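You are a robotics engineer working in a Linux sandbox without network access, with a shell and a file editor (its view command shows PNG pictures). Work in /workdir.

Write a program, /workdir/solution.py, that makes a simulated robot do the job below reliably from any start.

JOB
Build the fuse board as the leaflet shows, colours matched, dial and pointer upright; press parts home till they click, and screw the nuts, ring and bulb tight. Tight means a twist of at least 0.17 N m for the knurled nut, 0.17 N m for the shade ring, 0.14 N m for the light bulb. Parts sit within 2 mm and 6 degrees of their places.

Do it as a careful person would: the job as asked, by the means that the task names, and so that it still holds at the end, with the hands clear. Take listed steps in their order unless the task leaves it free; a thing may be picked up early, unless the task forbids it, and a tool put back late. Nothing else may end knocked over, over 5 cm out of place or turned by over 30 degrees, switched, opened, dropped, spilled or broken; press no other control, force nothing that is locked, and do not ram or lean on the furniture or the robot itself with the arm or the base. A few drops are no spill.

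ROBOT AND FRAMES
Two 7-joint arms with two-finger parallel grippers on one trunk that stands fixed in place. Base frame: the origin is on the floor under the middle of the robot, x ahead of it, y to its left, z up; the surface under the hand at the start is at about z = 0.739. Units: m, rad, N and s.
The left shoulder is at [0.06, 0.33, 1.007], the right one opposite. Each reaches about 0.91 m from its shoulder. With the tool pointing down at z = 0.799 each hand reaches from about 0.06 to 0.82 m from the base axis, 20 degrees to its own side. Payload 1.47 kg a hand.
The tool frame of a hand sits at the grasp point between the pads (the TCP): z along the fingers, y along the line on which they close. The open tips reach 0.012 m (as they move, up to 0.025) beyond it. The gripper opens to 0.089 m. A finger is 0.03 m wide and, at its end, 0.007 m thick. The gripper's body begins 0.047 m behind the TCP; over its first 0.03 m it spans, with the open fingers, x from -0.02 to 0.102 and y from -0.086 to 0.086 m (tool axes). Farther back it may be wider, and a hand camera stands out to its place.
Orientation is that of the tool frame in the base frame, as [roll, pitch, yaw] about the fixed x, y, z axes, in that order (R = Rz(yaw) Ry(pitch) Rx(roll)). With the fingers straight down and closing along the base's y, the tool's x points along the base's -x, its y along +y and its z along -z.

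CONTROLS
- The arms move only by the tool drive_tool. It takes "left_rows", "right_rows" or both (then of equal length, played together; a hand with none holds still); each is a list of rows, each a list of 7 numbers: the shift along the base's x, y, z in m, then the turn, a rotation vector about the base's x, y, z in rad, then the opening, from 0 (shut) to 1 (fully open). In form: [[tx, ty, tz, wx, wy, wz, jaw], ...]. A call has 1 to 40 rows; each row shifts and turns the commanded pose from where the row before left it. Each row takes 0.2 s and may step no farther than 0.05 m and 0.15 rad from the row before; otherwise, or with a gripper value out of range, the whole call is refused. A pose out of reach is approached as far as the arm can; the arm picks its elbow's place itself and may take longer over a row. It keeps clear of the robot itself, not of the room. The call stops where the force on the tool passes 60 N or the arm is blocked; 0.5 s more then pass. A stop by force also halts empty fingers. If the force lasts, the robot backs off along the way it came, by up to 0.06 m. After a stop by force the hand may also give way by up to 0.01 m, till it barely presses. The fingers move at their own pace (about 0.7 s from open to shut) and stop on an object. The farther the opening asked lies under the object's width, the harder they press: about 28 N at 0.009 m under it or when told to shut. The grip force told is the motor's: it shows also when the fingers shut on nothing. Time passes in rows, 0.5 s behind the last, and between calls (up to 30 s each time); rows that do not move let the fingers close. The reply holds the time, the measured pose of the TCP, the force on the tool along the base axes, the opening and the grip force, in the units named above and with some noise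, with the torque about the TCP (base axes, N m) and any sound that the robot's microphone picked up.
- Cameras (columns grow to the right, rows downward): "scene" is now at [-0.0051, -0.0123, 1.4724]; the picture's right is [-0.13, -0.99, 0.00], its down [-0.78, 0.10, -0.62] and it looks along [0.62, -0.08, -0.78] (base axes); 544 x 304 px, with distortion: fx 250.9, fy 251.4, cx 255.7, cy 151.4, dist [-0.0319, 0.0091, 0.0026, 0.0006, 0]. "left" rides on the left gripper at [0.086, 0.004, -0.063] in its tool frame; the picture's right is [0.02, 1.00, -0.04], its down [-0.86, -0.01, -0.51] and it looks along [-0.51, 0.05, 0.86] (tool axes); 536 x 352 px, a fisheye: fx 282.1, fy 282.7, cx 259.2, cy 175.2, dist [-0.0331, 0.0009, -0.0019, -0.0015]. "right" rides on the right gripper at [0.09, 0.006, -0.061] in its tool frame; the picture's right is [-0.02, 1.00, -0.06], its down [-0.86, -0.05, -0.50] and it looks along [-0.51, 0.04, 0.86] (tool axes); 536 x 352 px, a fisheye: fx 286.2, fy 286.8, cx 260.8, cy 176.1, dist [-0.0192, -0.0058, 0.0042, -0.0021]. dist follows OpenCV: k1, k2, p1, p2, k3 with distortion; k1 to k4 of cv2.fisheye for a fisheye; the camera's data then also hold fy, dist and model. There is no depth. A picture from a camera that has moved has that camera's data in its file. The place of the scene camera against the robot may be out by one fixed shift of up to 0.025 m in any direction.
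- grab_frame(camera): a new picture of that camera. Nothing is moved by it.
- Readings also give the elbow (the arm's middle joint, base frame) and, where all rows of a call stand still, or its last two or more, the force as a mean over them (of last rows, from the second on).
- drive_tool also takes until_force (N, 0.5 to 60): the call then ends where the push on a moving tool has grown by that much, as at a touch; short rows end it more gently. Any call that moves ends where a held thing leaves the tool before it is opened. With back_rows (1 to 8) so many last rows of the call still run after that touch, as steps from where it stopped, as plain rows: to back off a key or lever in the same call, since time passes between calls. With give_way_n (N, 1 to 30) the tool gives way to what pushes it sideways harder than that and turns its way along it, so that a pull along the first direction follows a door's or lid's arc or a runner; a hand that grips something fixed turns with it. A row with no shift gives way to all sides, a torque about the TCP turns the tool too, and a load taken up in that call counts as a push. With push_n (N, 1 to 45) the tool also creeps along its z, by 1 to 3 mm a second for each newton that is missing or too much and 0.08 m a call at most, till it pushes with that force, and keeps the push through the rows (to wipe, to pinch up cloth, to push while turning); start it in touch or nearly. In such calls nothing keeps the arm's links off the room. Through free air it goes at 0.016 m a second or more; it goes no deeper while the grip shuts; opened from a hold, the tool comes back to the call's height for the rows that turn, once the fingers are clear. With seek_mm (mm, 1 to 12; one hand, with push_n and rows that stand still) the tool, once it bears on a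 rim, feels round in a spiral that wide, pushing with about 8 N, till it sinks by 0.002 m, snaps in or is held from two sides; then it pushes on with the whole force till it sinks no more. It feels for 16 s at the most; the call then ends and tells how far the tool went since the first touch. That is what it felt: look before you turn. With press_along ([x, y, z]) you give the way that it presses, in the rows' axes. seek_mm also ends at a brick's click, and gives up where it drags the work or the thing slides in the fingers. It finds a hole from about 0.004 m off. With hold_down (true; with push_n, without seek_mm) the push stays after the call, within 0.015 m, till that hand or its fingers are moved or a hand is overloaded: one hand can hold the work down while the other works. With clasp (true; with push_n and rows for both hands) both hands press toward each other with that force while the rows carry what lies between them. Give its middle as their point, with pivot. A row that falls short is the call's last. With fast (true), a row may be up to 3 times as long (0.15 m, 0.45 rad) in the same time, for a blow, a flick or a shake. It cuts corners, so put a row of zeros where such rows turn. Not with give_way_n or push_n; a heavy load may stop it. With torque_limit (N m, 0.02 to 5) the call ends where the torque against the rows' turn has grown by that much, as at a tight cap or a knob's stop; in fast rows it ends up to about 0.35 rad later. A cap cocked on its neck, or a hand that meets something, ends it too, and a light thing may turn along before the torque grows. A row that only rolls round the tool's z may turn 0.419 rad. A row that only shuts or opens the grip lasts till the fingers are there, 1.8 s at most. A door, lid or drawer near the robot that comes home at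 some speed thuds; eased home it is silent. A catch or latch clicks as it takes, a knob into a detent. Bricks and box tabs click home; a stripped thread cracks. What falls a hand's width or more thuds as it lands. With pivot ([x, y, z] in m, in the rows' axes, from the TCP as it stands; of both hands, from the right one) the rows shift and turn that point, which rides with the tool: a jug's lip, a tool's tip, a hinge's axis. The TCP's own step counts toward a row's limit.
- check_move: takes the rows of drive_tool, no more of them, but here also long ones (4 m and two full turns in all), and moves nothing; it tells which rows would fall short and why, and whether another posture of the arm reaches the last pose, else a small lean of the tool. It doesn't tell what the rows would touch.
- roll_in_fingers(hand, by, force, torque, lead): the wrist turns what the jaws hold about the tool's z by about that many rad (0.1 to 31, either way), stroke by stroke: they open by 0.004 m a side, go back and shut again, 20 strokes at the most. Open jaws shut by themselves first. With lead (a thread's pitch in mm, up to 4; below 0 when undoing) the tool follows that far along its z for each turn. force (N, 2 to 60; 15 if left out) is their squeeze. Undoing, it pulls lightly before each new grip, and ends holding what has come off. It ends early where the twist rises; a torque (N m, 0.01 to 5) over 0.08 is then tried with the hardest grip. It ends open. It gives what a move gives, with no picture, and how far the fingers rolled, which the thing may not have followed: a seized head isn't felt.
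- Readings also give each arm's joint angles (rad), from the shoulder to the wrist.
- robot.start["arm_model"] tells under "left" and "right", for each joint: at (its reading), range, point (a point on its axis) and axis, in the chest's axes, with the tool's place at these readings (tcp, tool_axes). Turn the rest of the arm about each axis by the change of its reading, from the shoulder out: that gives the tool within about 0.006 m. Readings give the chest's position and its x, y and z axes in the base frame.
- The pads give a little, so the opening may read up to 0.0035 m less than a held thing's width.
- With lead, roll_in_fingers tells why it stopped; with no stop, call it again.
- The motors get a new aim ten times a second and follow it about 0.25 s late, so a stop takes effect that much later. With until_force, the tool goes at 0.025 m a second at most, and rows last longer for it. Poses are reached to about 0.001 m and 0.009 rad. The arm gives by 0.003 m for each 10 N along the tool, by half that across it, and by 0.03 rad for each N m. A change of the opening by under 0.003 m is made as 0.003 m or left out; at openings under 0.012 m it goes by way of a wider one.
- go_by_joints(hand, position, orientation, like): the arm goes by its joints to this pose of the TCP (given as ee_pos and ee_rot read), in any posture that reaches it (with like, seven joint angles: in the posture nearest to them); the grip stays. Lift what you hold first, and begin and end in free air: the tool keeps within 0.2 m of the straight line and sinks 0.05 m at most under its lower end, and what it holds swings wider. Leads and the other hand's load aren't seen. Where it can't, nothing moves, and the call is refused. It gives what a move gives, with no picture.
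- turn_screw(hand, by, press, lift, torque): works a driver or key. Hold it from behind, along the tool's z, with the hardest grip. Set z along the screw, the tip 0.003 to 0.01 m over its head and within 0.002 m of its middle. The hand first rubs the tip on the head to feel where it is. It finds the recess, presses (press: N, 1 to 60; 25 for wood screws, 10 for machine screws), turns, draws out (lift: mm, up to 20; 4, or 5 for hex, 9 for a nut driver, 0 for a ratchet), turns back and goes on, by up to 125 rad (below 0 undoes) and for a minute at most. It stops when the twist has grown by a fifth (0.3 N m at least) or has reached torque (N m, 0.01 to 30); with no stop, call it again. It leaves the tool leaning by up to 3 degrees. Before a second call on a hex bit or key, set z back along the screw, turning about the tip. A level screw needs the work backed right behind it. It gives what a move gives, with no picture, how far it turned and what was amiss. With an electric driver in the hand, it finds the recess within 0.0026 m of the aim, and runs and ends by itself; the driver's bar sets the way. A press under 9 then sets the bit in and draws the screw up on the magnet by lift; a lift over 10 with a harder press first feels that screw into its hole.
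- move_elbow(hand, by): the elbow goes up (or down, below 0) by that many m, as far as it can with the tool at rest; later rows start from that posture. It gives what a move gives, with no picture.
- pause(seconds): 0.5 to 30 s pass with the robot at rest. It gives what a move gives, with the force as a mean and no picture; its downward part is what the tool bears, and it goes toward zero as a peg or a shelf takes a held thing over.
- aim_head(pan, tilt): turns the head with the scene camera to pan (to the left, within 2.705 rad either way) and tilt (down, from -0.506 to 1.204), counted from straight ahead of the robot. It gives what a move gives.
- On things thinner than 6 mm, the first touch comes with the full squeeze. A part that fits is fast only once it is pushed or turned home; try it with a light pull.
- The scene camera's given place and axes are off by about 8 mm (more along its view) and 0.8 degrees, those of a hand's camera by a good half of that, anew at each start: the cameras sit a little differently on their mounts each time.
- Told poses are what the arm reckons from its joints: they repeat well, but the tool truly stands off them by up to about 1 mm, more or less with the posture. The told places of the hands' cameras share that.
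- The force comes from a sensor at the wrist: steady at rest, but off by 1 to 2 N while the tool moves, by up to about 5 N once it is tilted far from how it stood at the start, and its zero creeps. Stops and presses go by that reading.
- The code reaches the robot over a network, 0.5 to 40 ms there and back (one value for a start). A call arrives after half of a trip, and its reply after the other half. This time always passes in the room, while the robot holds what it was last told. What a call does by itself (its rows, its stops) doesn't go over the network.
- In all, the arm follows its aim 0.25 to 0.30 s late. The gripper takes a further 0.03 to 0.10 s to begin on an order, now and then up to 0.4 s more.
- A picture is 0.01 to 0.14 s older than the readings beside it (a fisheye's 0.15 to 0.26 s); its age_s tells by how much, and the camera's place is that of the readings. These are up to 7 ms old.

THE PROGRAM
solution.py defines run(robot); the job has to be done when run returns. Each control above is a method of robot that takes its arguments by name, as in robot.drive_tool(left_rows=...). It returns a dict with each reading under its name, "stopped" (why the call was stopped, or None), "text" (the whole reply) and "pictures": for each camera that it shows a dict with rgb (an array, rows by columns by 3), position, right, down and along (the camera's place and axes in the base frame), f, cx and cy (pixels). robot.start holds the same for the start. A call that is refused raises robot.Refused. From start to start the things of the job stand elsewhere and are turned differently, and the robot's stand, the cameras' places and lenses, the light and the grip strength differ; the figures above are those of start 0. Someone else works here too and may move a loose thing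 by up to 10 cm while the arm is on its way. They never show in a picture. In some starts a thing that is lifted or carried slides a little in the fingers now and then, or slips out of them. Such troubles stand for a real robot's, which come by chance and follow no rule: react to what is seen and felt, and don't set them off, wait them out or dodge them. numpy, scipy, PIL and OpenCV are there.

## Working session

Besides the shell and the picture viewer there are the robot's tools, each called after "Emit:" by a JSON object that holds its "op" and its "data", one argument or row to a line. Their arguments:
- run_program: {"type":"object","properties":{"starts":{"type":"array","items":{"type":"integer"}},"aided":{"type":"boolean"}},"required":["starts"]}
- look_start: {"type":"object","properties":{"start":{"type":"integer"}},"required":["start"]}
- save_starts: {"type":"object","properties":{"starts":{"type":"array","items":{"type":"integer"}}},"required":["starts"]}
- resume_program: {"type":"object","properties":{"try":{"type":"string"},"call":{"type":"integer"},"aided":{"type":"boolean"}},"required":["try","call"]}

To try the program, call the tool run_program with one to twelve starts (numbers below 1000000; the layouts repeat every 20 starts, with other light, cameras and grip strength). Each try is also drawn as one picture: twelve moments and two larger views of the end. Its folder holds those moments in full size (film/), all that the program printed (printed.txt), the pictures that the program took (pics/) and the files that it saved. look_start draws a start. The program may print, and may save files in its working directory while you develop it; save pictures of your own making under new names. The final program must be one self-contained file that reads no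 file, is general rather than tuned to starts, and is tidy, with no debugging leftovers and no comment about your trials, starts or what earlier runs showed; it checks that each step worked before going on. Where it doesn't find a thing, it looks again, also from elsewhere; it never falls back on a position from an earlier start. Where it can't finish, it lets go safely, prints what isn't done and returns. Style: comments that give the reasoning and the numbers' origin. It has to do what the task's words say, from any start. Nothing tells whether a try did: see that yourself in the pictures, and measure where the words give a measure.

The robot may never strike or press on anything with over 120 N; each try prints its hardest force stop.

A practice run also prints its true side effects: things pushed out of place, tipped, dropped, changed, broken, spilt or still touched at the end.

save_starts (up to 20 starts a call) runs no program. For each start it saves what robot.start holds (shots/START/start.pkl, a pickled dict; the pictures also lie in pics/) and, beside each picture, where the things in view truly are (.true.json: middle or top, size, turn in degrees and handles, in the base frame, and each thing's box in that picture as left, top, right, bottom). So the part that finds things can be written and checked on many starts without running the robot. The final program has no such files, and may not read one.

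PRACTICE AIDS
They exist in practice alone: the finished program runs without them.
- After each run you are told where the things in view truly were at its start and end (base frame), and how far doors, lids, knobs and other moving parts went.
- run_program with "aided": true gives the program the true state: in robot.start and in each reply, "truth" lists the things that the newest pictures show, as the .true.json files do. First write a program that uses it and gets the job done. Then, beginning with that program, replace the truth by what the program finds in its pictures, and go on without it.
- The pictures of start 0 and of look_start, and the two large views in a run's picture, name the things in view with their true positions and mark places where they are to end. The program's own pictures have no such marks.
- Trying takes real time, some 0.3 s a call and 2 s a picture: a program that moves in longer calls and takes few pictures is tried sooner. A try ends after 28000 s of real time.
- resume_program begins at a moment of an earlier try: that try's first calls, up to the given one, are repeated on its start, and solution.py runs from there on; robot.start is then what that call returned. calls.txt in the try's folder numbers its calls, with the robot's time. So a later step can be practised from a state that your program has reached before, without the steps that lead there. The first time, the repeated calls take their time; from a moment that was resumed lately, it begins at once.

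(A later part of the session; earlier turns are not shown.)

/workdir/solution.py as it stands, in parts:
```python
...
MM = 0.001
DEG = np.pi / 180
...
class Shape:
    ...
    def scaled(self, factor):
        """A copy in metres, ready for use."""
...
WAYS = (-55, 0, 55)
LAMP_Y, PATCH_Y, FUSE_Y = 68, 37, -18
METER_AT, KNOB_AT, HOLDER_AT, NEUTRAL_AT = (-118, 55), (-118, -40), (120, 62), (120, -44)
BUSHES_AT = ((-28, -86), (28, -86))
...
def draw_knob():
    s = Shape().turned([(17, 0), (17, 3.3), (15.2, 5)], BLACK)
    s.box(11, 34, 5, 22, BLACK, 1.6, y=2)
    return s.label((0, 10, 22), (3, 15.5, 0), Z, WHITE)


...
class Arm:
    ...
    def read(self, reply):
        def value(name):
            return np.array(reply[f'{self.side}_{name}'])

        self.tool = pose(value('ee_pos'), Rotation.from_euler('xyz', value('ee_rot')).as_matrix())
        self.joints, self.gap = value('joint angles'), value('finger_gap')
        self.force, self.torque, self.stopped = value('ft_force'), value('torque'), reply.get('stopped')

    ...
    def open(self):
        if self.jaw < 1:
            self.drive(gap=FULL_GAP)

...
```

Emit:
{"op": "run_program", "data": {
  "starts": [130,131,132,133,134,135,136,137,138,139]
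}}

```text
start 130: the program ran to its end; ended at 2041 s after 1444 calls; force stops 0; side effects: none; picture: runs/057_start130/film.png
truly, at the start (base frame, m): fuse board middle [0.609, 0.037, 0.77], turned -86.0 degrees; neutral block middle [0.399, 0.393, 0.746], turned -173.0 degrees; brass link middle [0.612, 0.362, 0.743], turned -44.0 degrees; red-marked fuse base middle [0.482, 0.356, 0.751], turned 85.0 degrees; red-marked fuse carrier middle [0.854, 0.363, 0.75], turned 71.0 degrees; pilot lamp middle [0.76, 0.221, 0.751], turned -7.0 degrees; blue-marked fuse base middle [0.814, -0.296, 0.751], turned -118.0 degrees; blue-marked fuse carrier middle [0.626, 0.446, 0.75], turned -39.0 degrees; pilot lamp middle [0.538, 0.246, 0.751], turned 68.0 degrees; yellow-marked fuse base middle [0.653, 0.289, 0.751], turned 151.0 degrees; yellow-marked fuse carrier middle [0.377, 0.018, 0.75], turned 166.0 degrees; pilot lamp middle [0.771, 0.325, 0.751], turned -140.0 degrees; voltmeter middle [0.349, -0.136, 0.753], turned 128.0 degrees; selector knob middle [0.553, -0.284, 0.748], turned 117.0 degrees; cable bush middle [0.746, 0.005, 0.748], turned 166.0 degrees; cable bush middle [0.308, -0.057, 0.748], turned -18.0 degrees
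truly, at the end (base frame, m): fuse board middle [0.608, 0.036, 0.77], turned -86.0 degrees; neutral block middle [0.574, -0.077, 0.783], turned 94.0 degrees; brass link middle [0.575, -0.078, 0.797], turned -86.0 degrees; red-marked fuse base middle [0.588, 0.085, 0.788], turned -86.0 degrees; red-marked fuse carrier middle [0.588, 0.085, 0.805], turned 94.0 degrees; pilot lamp middle [0.667, 0.091, 0.774], turned -122.0 degrees; blue-marked fuse base middle [0.591, 0.035, 0.788], turned -86.0 degrees; blue-marked fuse carrier middle [0.591, 0.035, 0.805], turned -86.0 degrees; pilot lamp middle [0.671, 0.04, 0.774], turned 124.0 degrees; yellow-marked fuse base middle [0.595, -0.016, 0.788], turned -86.0 degrees; yellow-marked fuse carrier middle [0.595, -0.016, 0.805], turned -86.0 degrees; pilot lamp middle [0.674, -0.011, 0.774], turned -44.0 degrees; voltmeter middle [0.651, 0.148, 0.772], turned -86.0 degrees; selector knob middle [0.564, 0.142, 0.785], turned -85.0 degrees; cable bush middle [0.527, 0.056, 0.774], turned 176.0 degrees; cable bush middle [0.53, 0.004, 0.774], turned 13.0 degrees
voltmeter: it has slid in the fingers; trying again
fuse base: the hand met something; trying again
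fuse carrier: it slipped out of the fingers; trying again
The fuse board is built.

start 131: the program ran to its end; ended at 2036 s after 1409 calls; force stops 0; side effects: none; picture: runs/057_start131/film.png
truly, at the start (base frame, m): fuse board middle [0.674, 0.067, 0.773], turned -90.0 degrees; neutral block middle [0.531, -0.199, 0.747], turned -161.0 degrees; brass link middle [0.683, -0.213, 0.744], turned 114.0 degrees; red-marked fuse base middle [0.477, 0.105, 0.752], turned -124.0 degrees; red-marked fuse carrier middle [0.519, -0.291, 0.751], turned -142.0 degrees; pilot lamp middle [0.738, 0.465, 0.752], turned 73.0 degrees; yellow-marked fuse base middle [0.458, 0.309, 0.752], turned -111.0 degrees; yellow-marked fuse carrier middle [0.803, 0.45, 0.751], turned 91.0 degrees; pilot lamp middle [0.602, 0.442, 0.752], turned 19.0 degrees; blue-marked fuse base middle [0.654, 0.346, 0.752], turned 136.0 degrees; blue-marked fuse carrier middle [0.386, -0.109, 0.751], turned -95.0 degrees; pilot lamp middle [0.586, 0.357, 0.752], turned 13.0 degrees; voltmeter middle [0.563, -0.382, 0.755], turned -80.0 degrees; selector knob middle [0.754, 0.303, 0.749], turned 1.0 degrees; cable bush middle [0.626, -0.351, 0.749], turned -111.0 degrees; cable bush middle [0.757, -0.392, 0.749], turned -108.0 degrees
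truly, at the end (base frame, m): fuse board middle [0.673, 0.067, 0.773], turned -90.0 degrees; neutral block middle [0.627, -0.055, 0.788], turned -90.0 degrees; brass link middle [0.627, -0.055, 0.803], turned 90.0 degrees; red-marked fuse base middle [0.655, 0.123, 0.793], turned 90.0 degrees; red-marked fuse carrier middle [0.655, 0.123, 0.812], turned -90.0 degrees; pilot lamp middle [0.742, 0.123, 0.777], turned -123.0 degrees; yellow-marked fuse base middle [0.654, 0.067, 0.793], turned -90.0 degrees; yellow-marked fuse carrier middle [0.654, 0.067, 0.812], turned -90.0 degrees; pilot lamp middle [0.742, 0.066, 0.777], turned 133.0 degrees; blue-marked fuse base middle [0.654, 0.011, 0.793], turned 89.0 degrees; blue-marked fuse carrier middle [0.654, 0.011, 0.812], turned 90.0 degrees; pilot lamp middle [0.742, 0.01, 0.777], turned 150.0 degrees; voltmeter middle [0.729, 0.187, 0.775], turned -91.0 degrees; selector knob middle [0.633, 0.187, 0.79], turned -90.0 degrees; cable bush middle [0.585, 0.096, 0.777], turned -144.0 degrees; cable bush middle [0.585, 0.039, 0.777], turned 0.0 degrees
fuse base: it has slid in the fingers; trying again
fuse carrier: it has slid in the fingers; trying again
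fuse carrier: it has slid in the fingers; trying again
knurled nut: it slipped out of the fingers; trying again
The fuse board is built.

start 132: the program ran to its end; ended at 1983 s after 1372 calls; force stops 0; side effects: none; picture: runs/057_start132/film.png
truly, at the start (base frame, m): fuse board middle [0.505, 0.098, 0.763], turned 2.0 degrees; neutral block middle [0.462, 0.436, 0.739], turned 38.0 degrees; brass link middle [0.72, -0.027, 0.736], turned -84.0 degrees; red-marked fuse base middle [0.629, -0.088, 0.743], turned 121.0 degrees; red-marked fuse carrier middle [0.723, 0.527, 0.742], turned -68.0 degrees; pilot lamp middle [0.668, 0.353, 0.743], turned 140.0 degrees; yellow-marked fuse base middle [0.555, 0.263, 0.743], turned 92.0 degrees; yellow-marked fuse carrier middle [0.387, -0.3, 0.742], turned -158.0 degrees; pilot lamp middle [0.744, 0.096, 0.743], turned 94.0 degrees; blue-marked fuse base middle [0.571, 0.338, 0.743], turned -169.0 degrees; blue-marked fuse carrier middle [0.526, -0.214, 0.742], turned 106.0 degrees; pilot lamp middle [0.753, 0.397, 0.743], turned -154.0 degrees; voltmeter middle [0.69, 0.293, 0.746], turned -44.0 degrees; selector knob middle [0.444, -0.404, 0.741], turned -35.0 degrees; cable bush middle [0.64, 0.513, 0.74], turned -67.0 degrees; cable bush middle [0.544, -0.059, 0.74], turned -55.0 degrees
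truly, at the end (base frame, m): fuse board middle [0.506, 0.097, 0.763], turned 3.0 degrees; neutral block middle [0.622, 0.062, 0.776], turned 3.0 degrees; brass link middle [0.621, 0.061, 0.791], turned 3.0 degrees; red-marked fuse base middle [0.455, 0.078, 0.781], turned 3.0 degrees; red-marked fuse carrier middle [0.455, 0.078, 0.799], turned 3.0 degrees; pilot lamp middle [0.451, 0.159, 0.767], turned -41.0 degrees; yellow-marked fuse base middle [0.507, 0.08, 0.781], turned -177.0 degrees; yellow-marked fuse carrier middle [0.507, 0.08, 0.799], turned 3.0 degrees; pilot lamp middle [0.503, 0.162, 0.767], turned 125.0 degrees; blue-marked fuse base middle [0.558, 0.083, 0.781], turned -177.0 degrees; blue-marked fuse carrier middle [0.558, 0.083, 0.799], turned 3.0 degrees; pilot lamp middle [0.554, 0.164, 0.767], turned 97.0 degrees; voltmeter middle [0.392, 0.144, 0.765], turned 2.0 degrees; selector knob middle [0.396, 0.055, 0.779], turned 3.0 degrees; cable bush middle [0.483, 0.015, 0.767], turned 18.0 degrees; cable bush middle [0.536, 0.017, 0.767], turned 1.0 degrees
fuse carrier: it did not go in; trying again
The fuse board is built.

start 133: the program ran to its end; ended at 1917 s after 1272 calls; force stops 0; side effects: none; picture: runs/057_start133/film.png
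truly, at the start (base frame, m): fuse board middle [0.443, 0.147, 0.768], turned -1.0 degrees; neutral block middle [0.554, -0.061, 0.744], turned 19.0 degrees; brass link middle [0.694, 0.08, 0.741], turned -87.0 degrees; blue-marked fuse base middle [0.714, 0.575, 0.749], turned 103.0 degrees; blue-marked fuse carrier middle [0.387, 0.38, 0.748], turned -154.0 degrees; pilot lamp middle [0.677, 0.459, 0.749], turned -8.0 degrees; red-marked fuse base middle [0.668, -0.1, 0.749], turned 6.0 degrees; red-marked fuse carrier middle [0.695, 0.165, 0.748], turned -92.0 degrees; pilot lamp middle [0.645, 0.22, 0.749], turned -11.0 degrees; yellow-marked fuse base middle [0.54, 0.364, 0.749], turned 12.0 degrees; yellow-marked fuse carrier middle [0.728, 0.283, 0.748], turned 77.0 degrees; pilot lamp middle [0.501, 0.535, 0.749], turned 122.0 degrees; voltmeter middle [0.672, -0.328, 0.751], turned 140.0 degrees; selector knob middle [0.589, 0.415, 0.746], turned 5.0 degrees; cable bush middle [0.435, -0.29, 0.745], turned 29.0 degrees; cable bush middle [0.433, -0.149, 0.745], turned -72.0 degrees
truly, at the end (base frame, m): fuse board middle [0.44, 0.147, 0.768], turned -1.0 degrees; neutral block middle [0.554, 0.102, 0.782], turned -2.0 degrees; brass link middle [0.554, 0.101, 0.796], turned -1.0 degrees; blue-marked fuse base middle [0.387, 0.131, 0.787], turned -1.0 degrees; blue-marked fuse carrier middle [0.387, 0.131, 0.805], turned 179.0 degrees; pilot lamp middle [0.389, 0.213, 0.772], turned -3.0 degrees; red-marked fuse base middle [0.44, 0.129, 0.787], turned -2.0 degrees; red-marked fuse carrier middle [0.44, 0.129, 0.806], turned -2.0 degrees; pilot lamp middle [0.442, 0.212, 0.772], turned -82.0 degrees; yellow-marked fuse base middle [0.492, 0.128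, 0.787], turned -1.0 degrees; yellow-marked fuse carrier middle [0.492, 0.128, 0.805], turned -2.0 degrees; pilot lamp middle [0.495, 0.21, 0.772], turned -104.0 degrees; voltmeter middle [0.329, 0.202, 0.77], turned -1.0 degrees; selector knob middle [0.327, 0.112, 0.784], turned 0.0 degrees; cable bush middle [0.411, 0.065, 0.772], turned 106.0 degrees; cable bush middle [0.465, 0.064, 0.772], turned -17.0 degrees
The fuse board is built.

start 134: the program ran to its end; ended at 2257 s after 1546 calls; force stops 0; side effects: none; picture: runs/057_start134/film.png
truly, at the start (base frame, m): fuse board middle [0.606, -0.026, 0.786], turned -79.0 degrees; neutral block middle [0.362, -0.193, 0.758], turned 179.0 degrees; brass link middle [0.389, 0.144, 0.755], turned -21.0 degrees; yellow-marked fuse base middle [0.678, 0.441, 0.764], turned -83.0 degrees; yellow-marked fuse carrier middle [0.675, 0.217, 0.763], turned -101.0 degrees; pilot lamp middle [0.602, 0.369, 0.764], turned -98.0 degrees; blue-marked fuse base middle [0.528, 0.439, 0.764], turned 153.0 degrees; blue-marked fuse carrier middle [0.513, 0.277, 0.763], turned 31.0 degrees; pilot lamp middle [0.791, 0.285, 0.764], turned -99.0 degrees; red-marked fuse base middle [0.422, 0.019, 0.764], turned 12.0 degrees; red-marked fuse carrier middle [0.362, -0.448, 0.763], turned -88.0 degrees; pilot lamp middle [0.581, 0.262, 0.764], turned 152.0 degrees; voltmeter middle [0.655, -0.259, 0.767], turned -116.0 degrees; selector knob middle [0.461, -0.246, 0.76], turned 42.0 degrees; cable bush middle [0.779, -0.113, 0.76], turned -15.0 degrees; cable bush middle [0.782, 0.381, 0.76], turned 1.0 degrees
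truly, at the end (base frame, m): fuse board middle [0.605, -0.026, 0.786], turned -80.0 degrees; neutral block middle [0.582, -0.161, 0.801], turned 101.0 degrees; brass link middle [0.582, -0.162, 0.817], turned -80.0 degrees; yellow-marked fuse base middle [0.575, 0.029, 0.807], turned -80.0 degrees; yellow-marked fuse carrier middle [0.575, 0.029, 0.827], turned -80.0 degrees; pilot lamp middle [0.666, 0.045, 0.79], turned 104.0 degrees; blue-marked fuse base middle [0.586, -0.03, 0.807], turned 100.0 degrees; blue-marked fuse carrier middle [0.586, -0.03, 0.827], turned 100.0 degrees; pilot lamp middle [0.677, -0.013, 0.79], turned -45.0 degrees; red-marked fuse base middle [0.597, -0.088, 0.807], turned 100.0 degrees; red-marked fuse carrier middle [0.597, -0.088, 0.827], turned -80.0 degrees; pilot lamp middle [0.688, -0.071, 0.79], turned 151.0 degrees; voltmeter middle [0.641, 0.109, 0.788], turned -80.0 degrees; selector knob middle [0.541, 0.091, 0.804], turned -79.0 degrees; cable bush middle [0.509, -0.013, 0.79], turned -40.0 degrees; cable bush middle [0.519, -0.072, 0.79], turned 26.0 degrees
fuse carrier: something is in the way; trying again
fuse carrier: something is in the way; trying again
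The fuse board is built.

start 135: the program ran to its end; ended at 1910 s after 1345 calls; force stops 0; side effects: none; picture: runs/057_start135/film.png
truly, at the start (base frame, m): fuse board middle [0.661, -0.05, 0.77], turned -90.0 degrees; neutral block middle [0.473, 0.19, 0.746], turned 114.0 degrees; brass link middle [0.488, -0.106, 0.743], turned -84.0 degrees; red-marked fuse base middle [0.679, 0.194, 0.751], turned -44.0 degrees; red-marked fuse carrier middle [0.585, 0.365, 0.75], turned -77.0 degrees; pilot lamp middle [0.675, 0.346, 0.751], turned 120.0 degrees; blue-marked fuse base middle [0.668, 0.434, 0.751], turned -53.0 degrees; blue-marked fuse carrier middle [0.466, -0.227, 0.75], turned -94.0 degrees; pilot lamp middle [0.773, 0.314, 0.751], turned 131.0 degrees; yellow-marked fuse base middle [0.873, 0.253, 0.751], turned 149.0 degrees; yellow-marked fuse carrier middle [0.772, -0.318, 0.75], turned 138.0 degrees; pilot lamp middle [0.56, 0.259, 0.751], turned 17.0 degrees; voltmeter middle [0.467, -0.007, 0.754], turned -111.0 degrees; selector knob middle [0.508, -0.181, 0.748], turned 108.0 degrees; cable bush middle [0.845, -0.378, 0.748], turned -124.0 degrees; cable bush middle [0.698, -0.258, 0.748], turned -117.0 degrees
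truly, at the end (base frame, m): fuse board middle [0.661, -0.051, 0.77], turned -89.0 degrees; neutral block middle [0.62, -0.166, 0.784], turned 91.0 degrees; brass link middle [0.62, -0.165, 0.798], turned -89.0 degrees; red-marked fuse base middle [0.643, 0.001, 0.789], turned -89.0 degrees; red-marked fuse carrier middle [0.643, 0.001, 0.807], turned -89.0 degrees; pilot lamp middle [0.725, 0.002, 0.775], turned -163.0 degrees; blue-marked fuse base middle [0.644, -0.051, 0.789], turned -89.0 degrees; blue-marked fuse carrier middle [0.644, -0.051, 0.807], turned 91.0 degrees; pilot lamp middle [0.725, -0.05, 0.775], turned 169.0 degrees; yellow-marked fuse base middle [0.644, -0.103, 0.789], turned 91.0 degrees; yellow-marked fuse carrier middle [0.644, -0.103, 0.807], turned 91.0 degrees; pilot lamp middle [0.726, -0.103, 0.775], turned 136.0 degrees; voltmeter middle [0.712, 0.062, 0.773], turned -89.0 degrees; selector knob middle [0.622, 0.061, 0.787], turned -89.0 degrees; cable bush middle [0.579, -0.079, 0.775], turned -132.0 degrees; cable bush middle [0.579, -0.025, 0.775], turned -98.0 degrees
light bulb: it has slid in the fingers; trying again
The fuse board is built.

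start 136: the program ran to its end; ended at 1978 s after 1385 calls; force stops 0; side effects: none; picture: runs/057_start136/film.png
truly, at the start (base frame, m): fuse board middle [0.405, -0.086, 0.776], turned 4.0 degrees; neutral block middle [0.493, -0.297, 0.751], turned -124.0 degrees; brass link middle [0.39, -0.278, 0.748], turned 25.0 degrees; red-marked fuse base middle [0.503, 0.202, 0.756], turned 32.0 degrees; red-marked fuse carrier middle [0.367, 0.307, 0.755], turned -52.0 degrees; pilot lamp middle [0.544, 0.388, 0.756], turned -89.0 degrees; blue-marked fuse base middle [0.53, 0.125, 0.756], turned 136.0 degrees; blue-marked fuse carrier middle [0.5, 0.305, 0.755], turned 159.0 degrees; pilot lamp middle [0.602, -0.012, 0.756], turned 97.0 degrees; yellow-marked fuse base middle [0.365, 0.145, 0.756], turned 66.0 degrees; yellow-marked fuse carrier middle [0.69, 0.11, 0.755], turned 41.0 degrees; pilot lamp middle [0.646, 0.273, 0.756], turned -39.0 degrees; voltmeter middle [0.821, -0.282, 0.758], turned -31.0 degrees; selector knob middle [0.679, 0.037, 0.753], turned -21.0 degrees; cable bush middle [0.716, -0.256, 0.752], turned 156.0 degrees; cable bush middle [0.681, -0.112, 0.752], turned 99.0 degrees
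truly, at the end (base frame, m): fuse board middle [0.404, -0.086, 0.776], turned 4.0 degrees; neutral block middle [0.526, -0.122, 0.791], turned 4.0 degrees; brass link middle [0.527, -0.122, 0.806], turned 4.0 degrees; red-marked fuse base middle [0.35, -0.108, 0.796], turned 4.0 degrees; red-marked fuse carrier middle [0.35, -0.108, 0.815], turned 4.0 degrees; pilot lamp middle [0.344, -0.022, 0.781], turned 66.0 degrees; blue-marked fuse base middle [0.405, -0.104, 0.796], turned -176.0 degrees; blue-marked fuse carrier middle [0.405, -0.104, 0.814], turned 4.0 degrees; pilot lamp middle [0.399, -0.018, 0.781], turned 150.0 degrees; yellow-marked fuse base middle [0.46, -0.1, 0.796], turned 4.0 degrees; yellow-marked fuse carrier middle [0.46, -0.1, 0.815], turned 4.0 degrees; pilot lamp middle [0.454, -0.015, 0.781], turned 46.0 degrees; voltmeter middle [0.282, -0.04, 0.779], turned 3.0 degrees; selector knob middle [0.289, -0.134, 0.793], turned 5.0 degrees; cable bush middle [0.438, -0.17, 0.781], turned -139.0 degrees; cable bush middle [0.382, -0.174, 0.781], turned 112.0 degrees
light bulb: it has slid in the fingers; trying again
The fuse board is built.

start 137: the program ran to its end; ended at 2057 s after 1507 calls; force stops 0; side effects: none; picture: runs/057_start137/film.png
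truly, at the start (base frame, m): fuse board middle [0.605, -0.027, 0.778], turned -88.0 degrees; neutral block middle [0.709, 0.436, 0.751], turned -3.0 degrees; brass link middle [0.405, -0.185, 0.748], turned -51.0 degrees; red-marked fuse base middle [0.404, 0.148, 0.757], turned 105.0 degrees; red-marked fuse carrier middle [0.514, -0.419, 0.755], turned -177.0 degrees; pilot lamp middle [0.551, 0.307, 0.757], turned 39.0 degrees; yellow-marked fuse base middle [0.78, -0.066, 0.757], turned 166.0 degrees; yellow-marked fuse carrier middle [0.376, -0.051, 0.755], turned -11.0 degrees; pilot lamp middle [0.807, 0.31, 0.757], turned -177.0 degrees; blue-marked fuse base middle [0.574, 0.436, 0.757], turned -132.0 degrees; blue-marked fuse carrier middle [0.455, 0.397, 0.755], turned 164.0 degrees; pilot lamp middle [0.732, 0.194, 0.757], turned -40.0 degrees; voltmeter middle [0.69, -0.292, 0.759], turned 15.0 degrees; selector knob middle [0.656, -0.236, 0.753], turned 175.0 degrees; cable bush middle [0.735, -0.465, 0.753], turned 144.0 degrees; cable bush middle [0.663, -0.438, 0.753], turned -9.0 degrees
truly, at the end (base frame, m): fuse board middle [0.604, -0.028, 0.778], turned -88.0 degrees; neutral block middle [0.565, -0.153, 0.793], turned -88.0 degrees; brass link middle [0.564, -0.153, 0.808], turned -87.0 degrees; red-marked fuse base middle [0.584, 0.028, 0.798], turned 92.0 degrees; red-marked fuse carrier middle [0.584, 0.028, 0.817], turned 92.0 degrees; pilot lamp middle [0.672, 0.031, 0.782], turned 32.0 degrees; yellow-marked fuse base middle [0.586, -0.029, 0.798], turned 92.0 degrees; yellow-marked fuse carrier middle [0.586, -0.029, 0.817], turned 92.0 degrees; pilot lamp middle [0.674, -0.025, 0.782], turned -24.0 degrees; blue-marked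 fuse base middle [0.588, -0.085, 0.798], turned 92.0 degrees; blue-marked fuse carrier middle [0.588, -0.085, 0.817], turned -88.0 degrees; pilot lamp middle [0.677, -0.082, 0.782], turned -41.0 degrees; voltmeter middle [0.656, 0.096, 0.78], turned -88.0 degrees; selector knob middle [0.559, 0.092, 0.795], turned -89.0 degrees; cable bush middle [0.517, -0.06, 0.782], turned -124.0 degrees; cable bush middle [0.515, -0.003, 0.782], turned -6.0 degrees
fuse carrier: it has slid in the fingers; trying again
fuse carrier: it has slid in the fingers; trying again
neutral block: it has slid in the fingers; trying again
The fuse board is built.

start 138: the program ran to its end; ended at 2204 s after 1622 calls; force stops 0; side effects: none; picture: runs/057_start138/film.png
truly, at the start (base frame, m): fuse board middle [0.614, 0.039, 0.771], turned -83.0 degrees; neutral block middle [0.513, -0.415, 0.747], turned 75.0 degrees; brass link middle [0.486, 0.457, 0.744], turned -123.0 degrees; red-marked fuse base middle [0.448, 0.141, 0.751], turned 162.0 degrees; red-marked fuse carrier middle [0.679, -0.257, 0.75], turned 150.0 degrees; pilot lamp middle [0.582, 0.39, 0.751], turned -36.0 degrees; blue-marked fuse base middle [0.893, 0.288, 0.751], turned -166.0 degrees; blue-marked fuse carrier middle [0.413, 0.033, 0.75], turned -127.0 degrees; pilot lamp middle [0.554, 0.504, 0.751], turned -145.0 degrees; yellow-marked fuse base middle [0.494, 0.266, 0.751], turned -80.0 degrees; yellow-marked fuse carrier middle [0.338, 0.325, 0.75], turned -34.0 degrees; pilot lamp middle [0.7, 0.313, 0.751], turned -98.0 degrees; voltmeter middle [0.794, 0.449, 0.754], turned 27.0 degrees; selector knob middle [0.654, -0.176, 0.748], turned 137.0 degrees; cable bush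 middle [0.323, -0.009, 0.748], turned -47.0 degrees; cable bush middle [0.492, -0.295, 0.748], turned -11.0 degrees
truly, at the end (base frame, m): fuse board middle [0.613, 0.038, 0.771], turned -83.0 degrees; neutral block middle [0.585, -0.08, 0.785], turned 97.0 degrees; brass link middle [0.585, -0.08, 0.799], turned -83.0 degrees; red-marked fuse base middle [0.59, 0.088, 0.789], turned -83.0 degrees; red-marked fuse carrier middle [0.59, 0.088, 0.807], turned -83.0 degrees; pilot lamp middle [0.672, 0.098, 0.775], turned -127.0 degrees; blue-marked fuse base middle [0.596, 0.036, 0.789], turned 97.0 degrees; blue-marked fuse carrier middle [0.596, 0.036, 0.807], turned -83.0 degrees; pilot lamp middle [0.678, 0.046, 0.775], turned 49.0 degrees; yellow-marked fuse base middle [0.602, -0.016, 0.789], turned 97.0 degrees; yellow-marked fuse carrier middle [0.602, -0.016, 0.807], turned 97.0 degrees; pilot lamp middle [0.684, -0.006, 0.775], turned -37.0 degrees; voltmeter middle [0.652, 0.156, 0.773], turned -84.0 degrees; selector knob middle [0.563, 0.145, 0.787], turned -83.0 degrees; cable bush middle [0.529, 0.055, 0.775], turned 162.0 degrees; cable bush middle [0.535, 0.002, 0.775], turned 83.0 degrees
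fuse base: the hand met something; trying again
fuse base: the grip is askew; trying again
The fuse board is built.

start 139: the program ran to its end; ended at 2246 s after 1525 calls; force stops 0; side effects: none; picture: runs/057_start139/film.png
truly, at the start (base frame, m): fuse board middle [0.635, 0.105, 0.771], turned -68.0 degrees; neutral block middle [0.43, -0.275, 0.747], turned 7.0 degrees; brass link middle [0.503, -0.172, 0.744], turned 54.0 degrees; blue-marked fuse base middle [0.433, 0.337, 0.752], turned -100.0 degrees; blue-marked fuse carrier middle [0.631, 0.531, 0.751], turned 37.0 degrees; pilot lamp middle [0.719, 0.406, 0.752], turned 72.0 degrees; red-marked fuse base middle [0.908, 0.364, 0.752], turned -52.0 degrees; red-marked fuse carrier middle [0.716, 0.321, 0.751], turned -150.0 degrees; pilot lamp middle [0.358, 0.161, 0.752], turned -76.0 degrees; yellow-marked fuse base middle [0.429, 0.46, 0.752], turned 37.0 degrees; yellow-marked fuse carrier middle [0.541, 0.307, 0.751], turned -71.0 degrees; pilot lamp middle [0.593, 0.428, 0.752], turned -42.0 degrees; voltmeter middle [0.758, -0.159, 0.754], turned -137.0 degrees; selector knob middle [0.9, -0.333, 0.749], turned 72.0 degrees; cable bush middle [0.675, -0.11, 0.748], turned 9.0 degrees; cable bush middle [0.787, 0.147, 0.748], turned 134.0 degrees
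truly, at the end (base frame, m): fuse board middle [0.633, 0.106, 0.771], turned -67.0 degrees; neutral block middle [0.638, -0.015, 0.785], turned -67.0 degrees; brass link middle [0.639, -0.015, 0.799], turned 112.0 degrees; blue-marked fuse base middle [0.597, 0.147, 0.789], turned -67.0 degrees; blue-marked fuse carrier middle [0.597, 0.147, 0.807], turned -67.0 degrees; pilot lamp middle [0.673, 0.178, 0.775], turned 82.0 degrees; red-marked fuse base middle [0.617, 0.099, 0.789], turned -67.0 degrees; red-marked fuse carrier middle [0.617, 0.099, 0.807], turned -67.0 degrees; pilot lamp middle [0.693, 0.13, 0.775], turned -146.0 degrees; yellow-marked fuse base middle [0.637, 0.051, 0.789], turned -68.0 degrees; yellow-marked fuse carrier middle [0.637, 0.051, 0.807], turned -68.0 degrees; pilot lamp middle [0.713, 0.082, 0.775], turned 21.0 degrees; voltmeter middle [0.639, 0.229, 0.773], turned -68.0 degrees; selector knob middle [0.556, 0.195, 0.787], turned -71.0 degrees; cable bush middle [0.548, 0.099, 0.775], turned 2.0 degrees; cable bush middle [0.568, 0.05, 0.775], turned 179.0 degrees
The fuse board is built.
```

```bash
cd /workdir && cat > /tmp/m.py <<'EOF'
exec(open('/workdir/dev/load.py').read())
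# board, block, link, (base, carrier, lamp) x3, meter, knob, bush, bush
D={130:"608 36 770 574 -77 783 575 -78 797 588 85 788 588 85 805 667 91 774 591 35 788 591 35 805 671 40 774 595 -16 788 595 -16 805 674 -11 774 651 148 772 564 142 785 527 56 774 530 4 774",
131:"673 67 773 627 -55 788 627 -55 803 655 123 793 655 123 812 742 123 777 654 67 793 654 67 812 742 66 777 654 11 793 654 11 812 742 10 777 729 187 775 633 187 790 585 96 777 585 39 777",
132:"506 97 763 622 62 776 621 61 791 455 78 781 455 78 799 451 159 767 507 80 781 507 80 799 503 162 767 558 83 781 558 83 799 554 164 767 392 144 765 396 55 779 483 15 767 536 17 767",
133:"440 147 768 554 102 782 554 101 796 387 131 787 387 131 805 389 213 772 440 129 787 440 129 806 442 212 772 492 128 787 492 128 805 495 210 772 329 202 770 327 112 784 411 65 772 465 64 772",
134:"605 -26 786 582 -161 801 582 -162 817 575 29 807 575 29 827 666 45 790 586 -30 807 586 -30 827 677 -13 790 597 -88 807 597 -88 827 688 -71 790 641 109 788 541 91 804 509 -13 790 519 -72 790",
135:"661 -51 770 620 -166 784 620 -165 798 643 1 789 643 1 807 725 2 775 644 -51 789 644 -51 807 725 -50 775 644 -103 789 644 -103 807 726 -103 775 712 62 773 622 61 787 579 -25 775 579 -79 775",
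136:"404 -86 776 526 -122 791 527 -122 806 350 -108 796 350 -108 815 344 -22 781 405 -104 796 405 -104 814 399 -18 781 460 -100 796 460 -100 815 454 -15 781 282 -40 779 289 -134 793 382 -174 781 438 -170 781",
137:"604 -28 778 565 -153 793 564 -153 808 584 28 798 584 28 817 672 31 782 586 -29 798 586 -29 817 674 -25 782 588 -85 798 588 -85 817 677 -82 782 656 96 780 559 92 795 515 -3 782 517 -60 782",
138:"613 38 771 585 -80 785 585 -80 799 590 88 789 590 88 807 672 98 775 596 36 789 596 36 807 678 46 775 602 -16 789 602 -16 807 684 -6 775 652 156 773 563 145 787 529 55 775 535 2 775",
139:"633 106 771 638 -15 785 639 -15 799 597 147 789 597 147 807 673 178 775 617 99 789 617 99 807 693 130 775 637 51 789 637 51 807 713 82 775 639 229 773 556 195 787 548 99 775 568 50 775"}
N=[(0,0,34.7),(*NEUTRAL_AT,49.3),(*NEUTRAL_AT,64.3)]
for x in sorted(WAYS): N+=[(x,FUSE_Y,54.1),(x,FUSE_Y,73.1),(x,LAMP_Y,39)]
N+=[(*METER_AT,37),(*(np.array(KNOB_AT)+draw_knob().scaled(1).middle[:2]/MM),51.7)]+[(*b,39) for b in sorted(map(tuple,BUSHES_AT))]
N=np.array(N,float); names='board block link base carrier lamp base carrier lamp base carrier lamp meter knob bush bush'.split()
for s,t in D.items():
    P=np.array(t.split(),float).reshape(-1,3); a=N[:,0]+1j*N[:,1]; b=P[:,0]+1j*P[:,1]
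    k=np.vdot(a-a.mean(),b-b.mean())/np.vdot(a-a.mean(),a-a.mean()); e=abs(b-b.mean()-k*(a-a.mean())); z=P[:,2]-abs(k)*N[:,2]; z-=np.median(z)
    d=np.hypot(e,z); print(s,'yaw %.1f scale %.3f worst %.1f mm (%s)'%(np.angle(k)/DEG,abs(k),d.max(),names[d.argmax()]))
from PIL import Image,ImageDraw
W=Image.new('RGB',(536*4,352*3))
for i,s in enumerate(D):
    f=max(glob.glob(f'/workdir/runs/057_start{s}/pics/*.png'),key=lambda f:int(f.split('/')[-1].split('_')[0]))
    im=Image.open(f).convert('RGB').point(lambda v:int(255*(v/255)**.8)); ImageDraw.Draw(im).text((250,5),str(s),fill='yellow'); W.paste(im,(i%4*536,i//4*352))
W.save('/workdir/v/a.png')
EOF
python3 /tmp/m.py; cmp solution.py runs/057_start139/solution.py && echo same
```

```text
130 yaw -86.1 scale 0.924 worst 1.1 mm (block)
131 yaw -90.4 scale 1.019 worst 0.7 mm (lamp)
132 yaw 2.7 scale 0.945 worst 1.4 mm (block)
133 yaw -1.6 scale 0.956 worst 1.4 mm (carrier)
134 yaw -79.7 scale 1.075 worst 0.9 mm (base)
135 yaw -89.5 scale 0.951 worst 0.8 mm (link)
136 yaw 4.0 scale 1.000 worst 1.0 mm (carrier)
137 yaw -87.7 scale 1.029 worst 0.9 mm (block)
138 yaw -83.3 scale 0.952 worst 0.7 mm (knob)
139 yaw -67.6 scale 0.947 worst 1.0 mm (link)
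same
```

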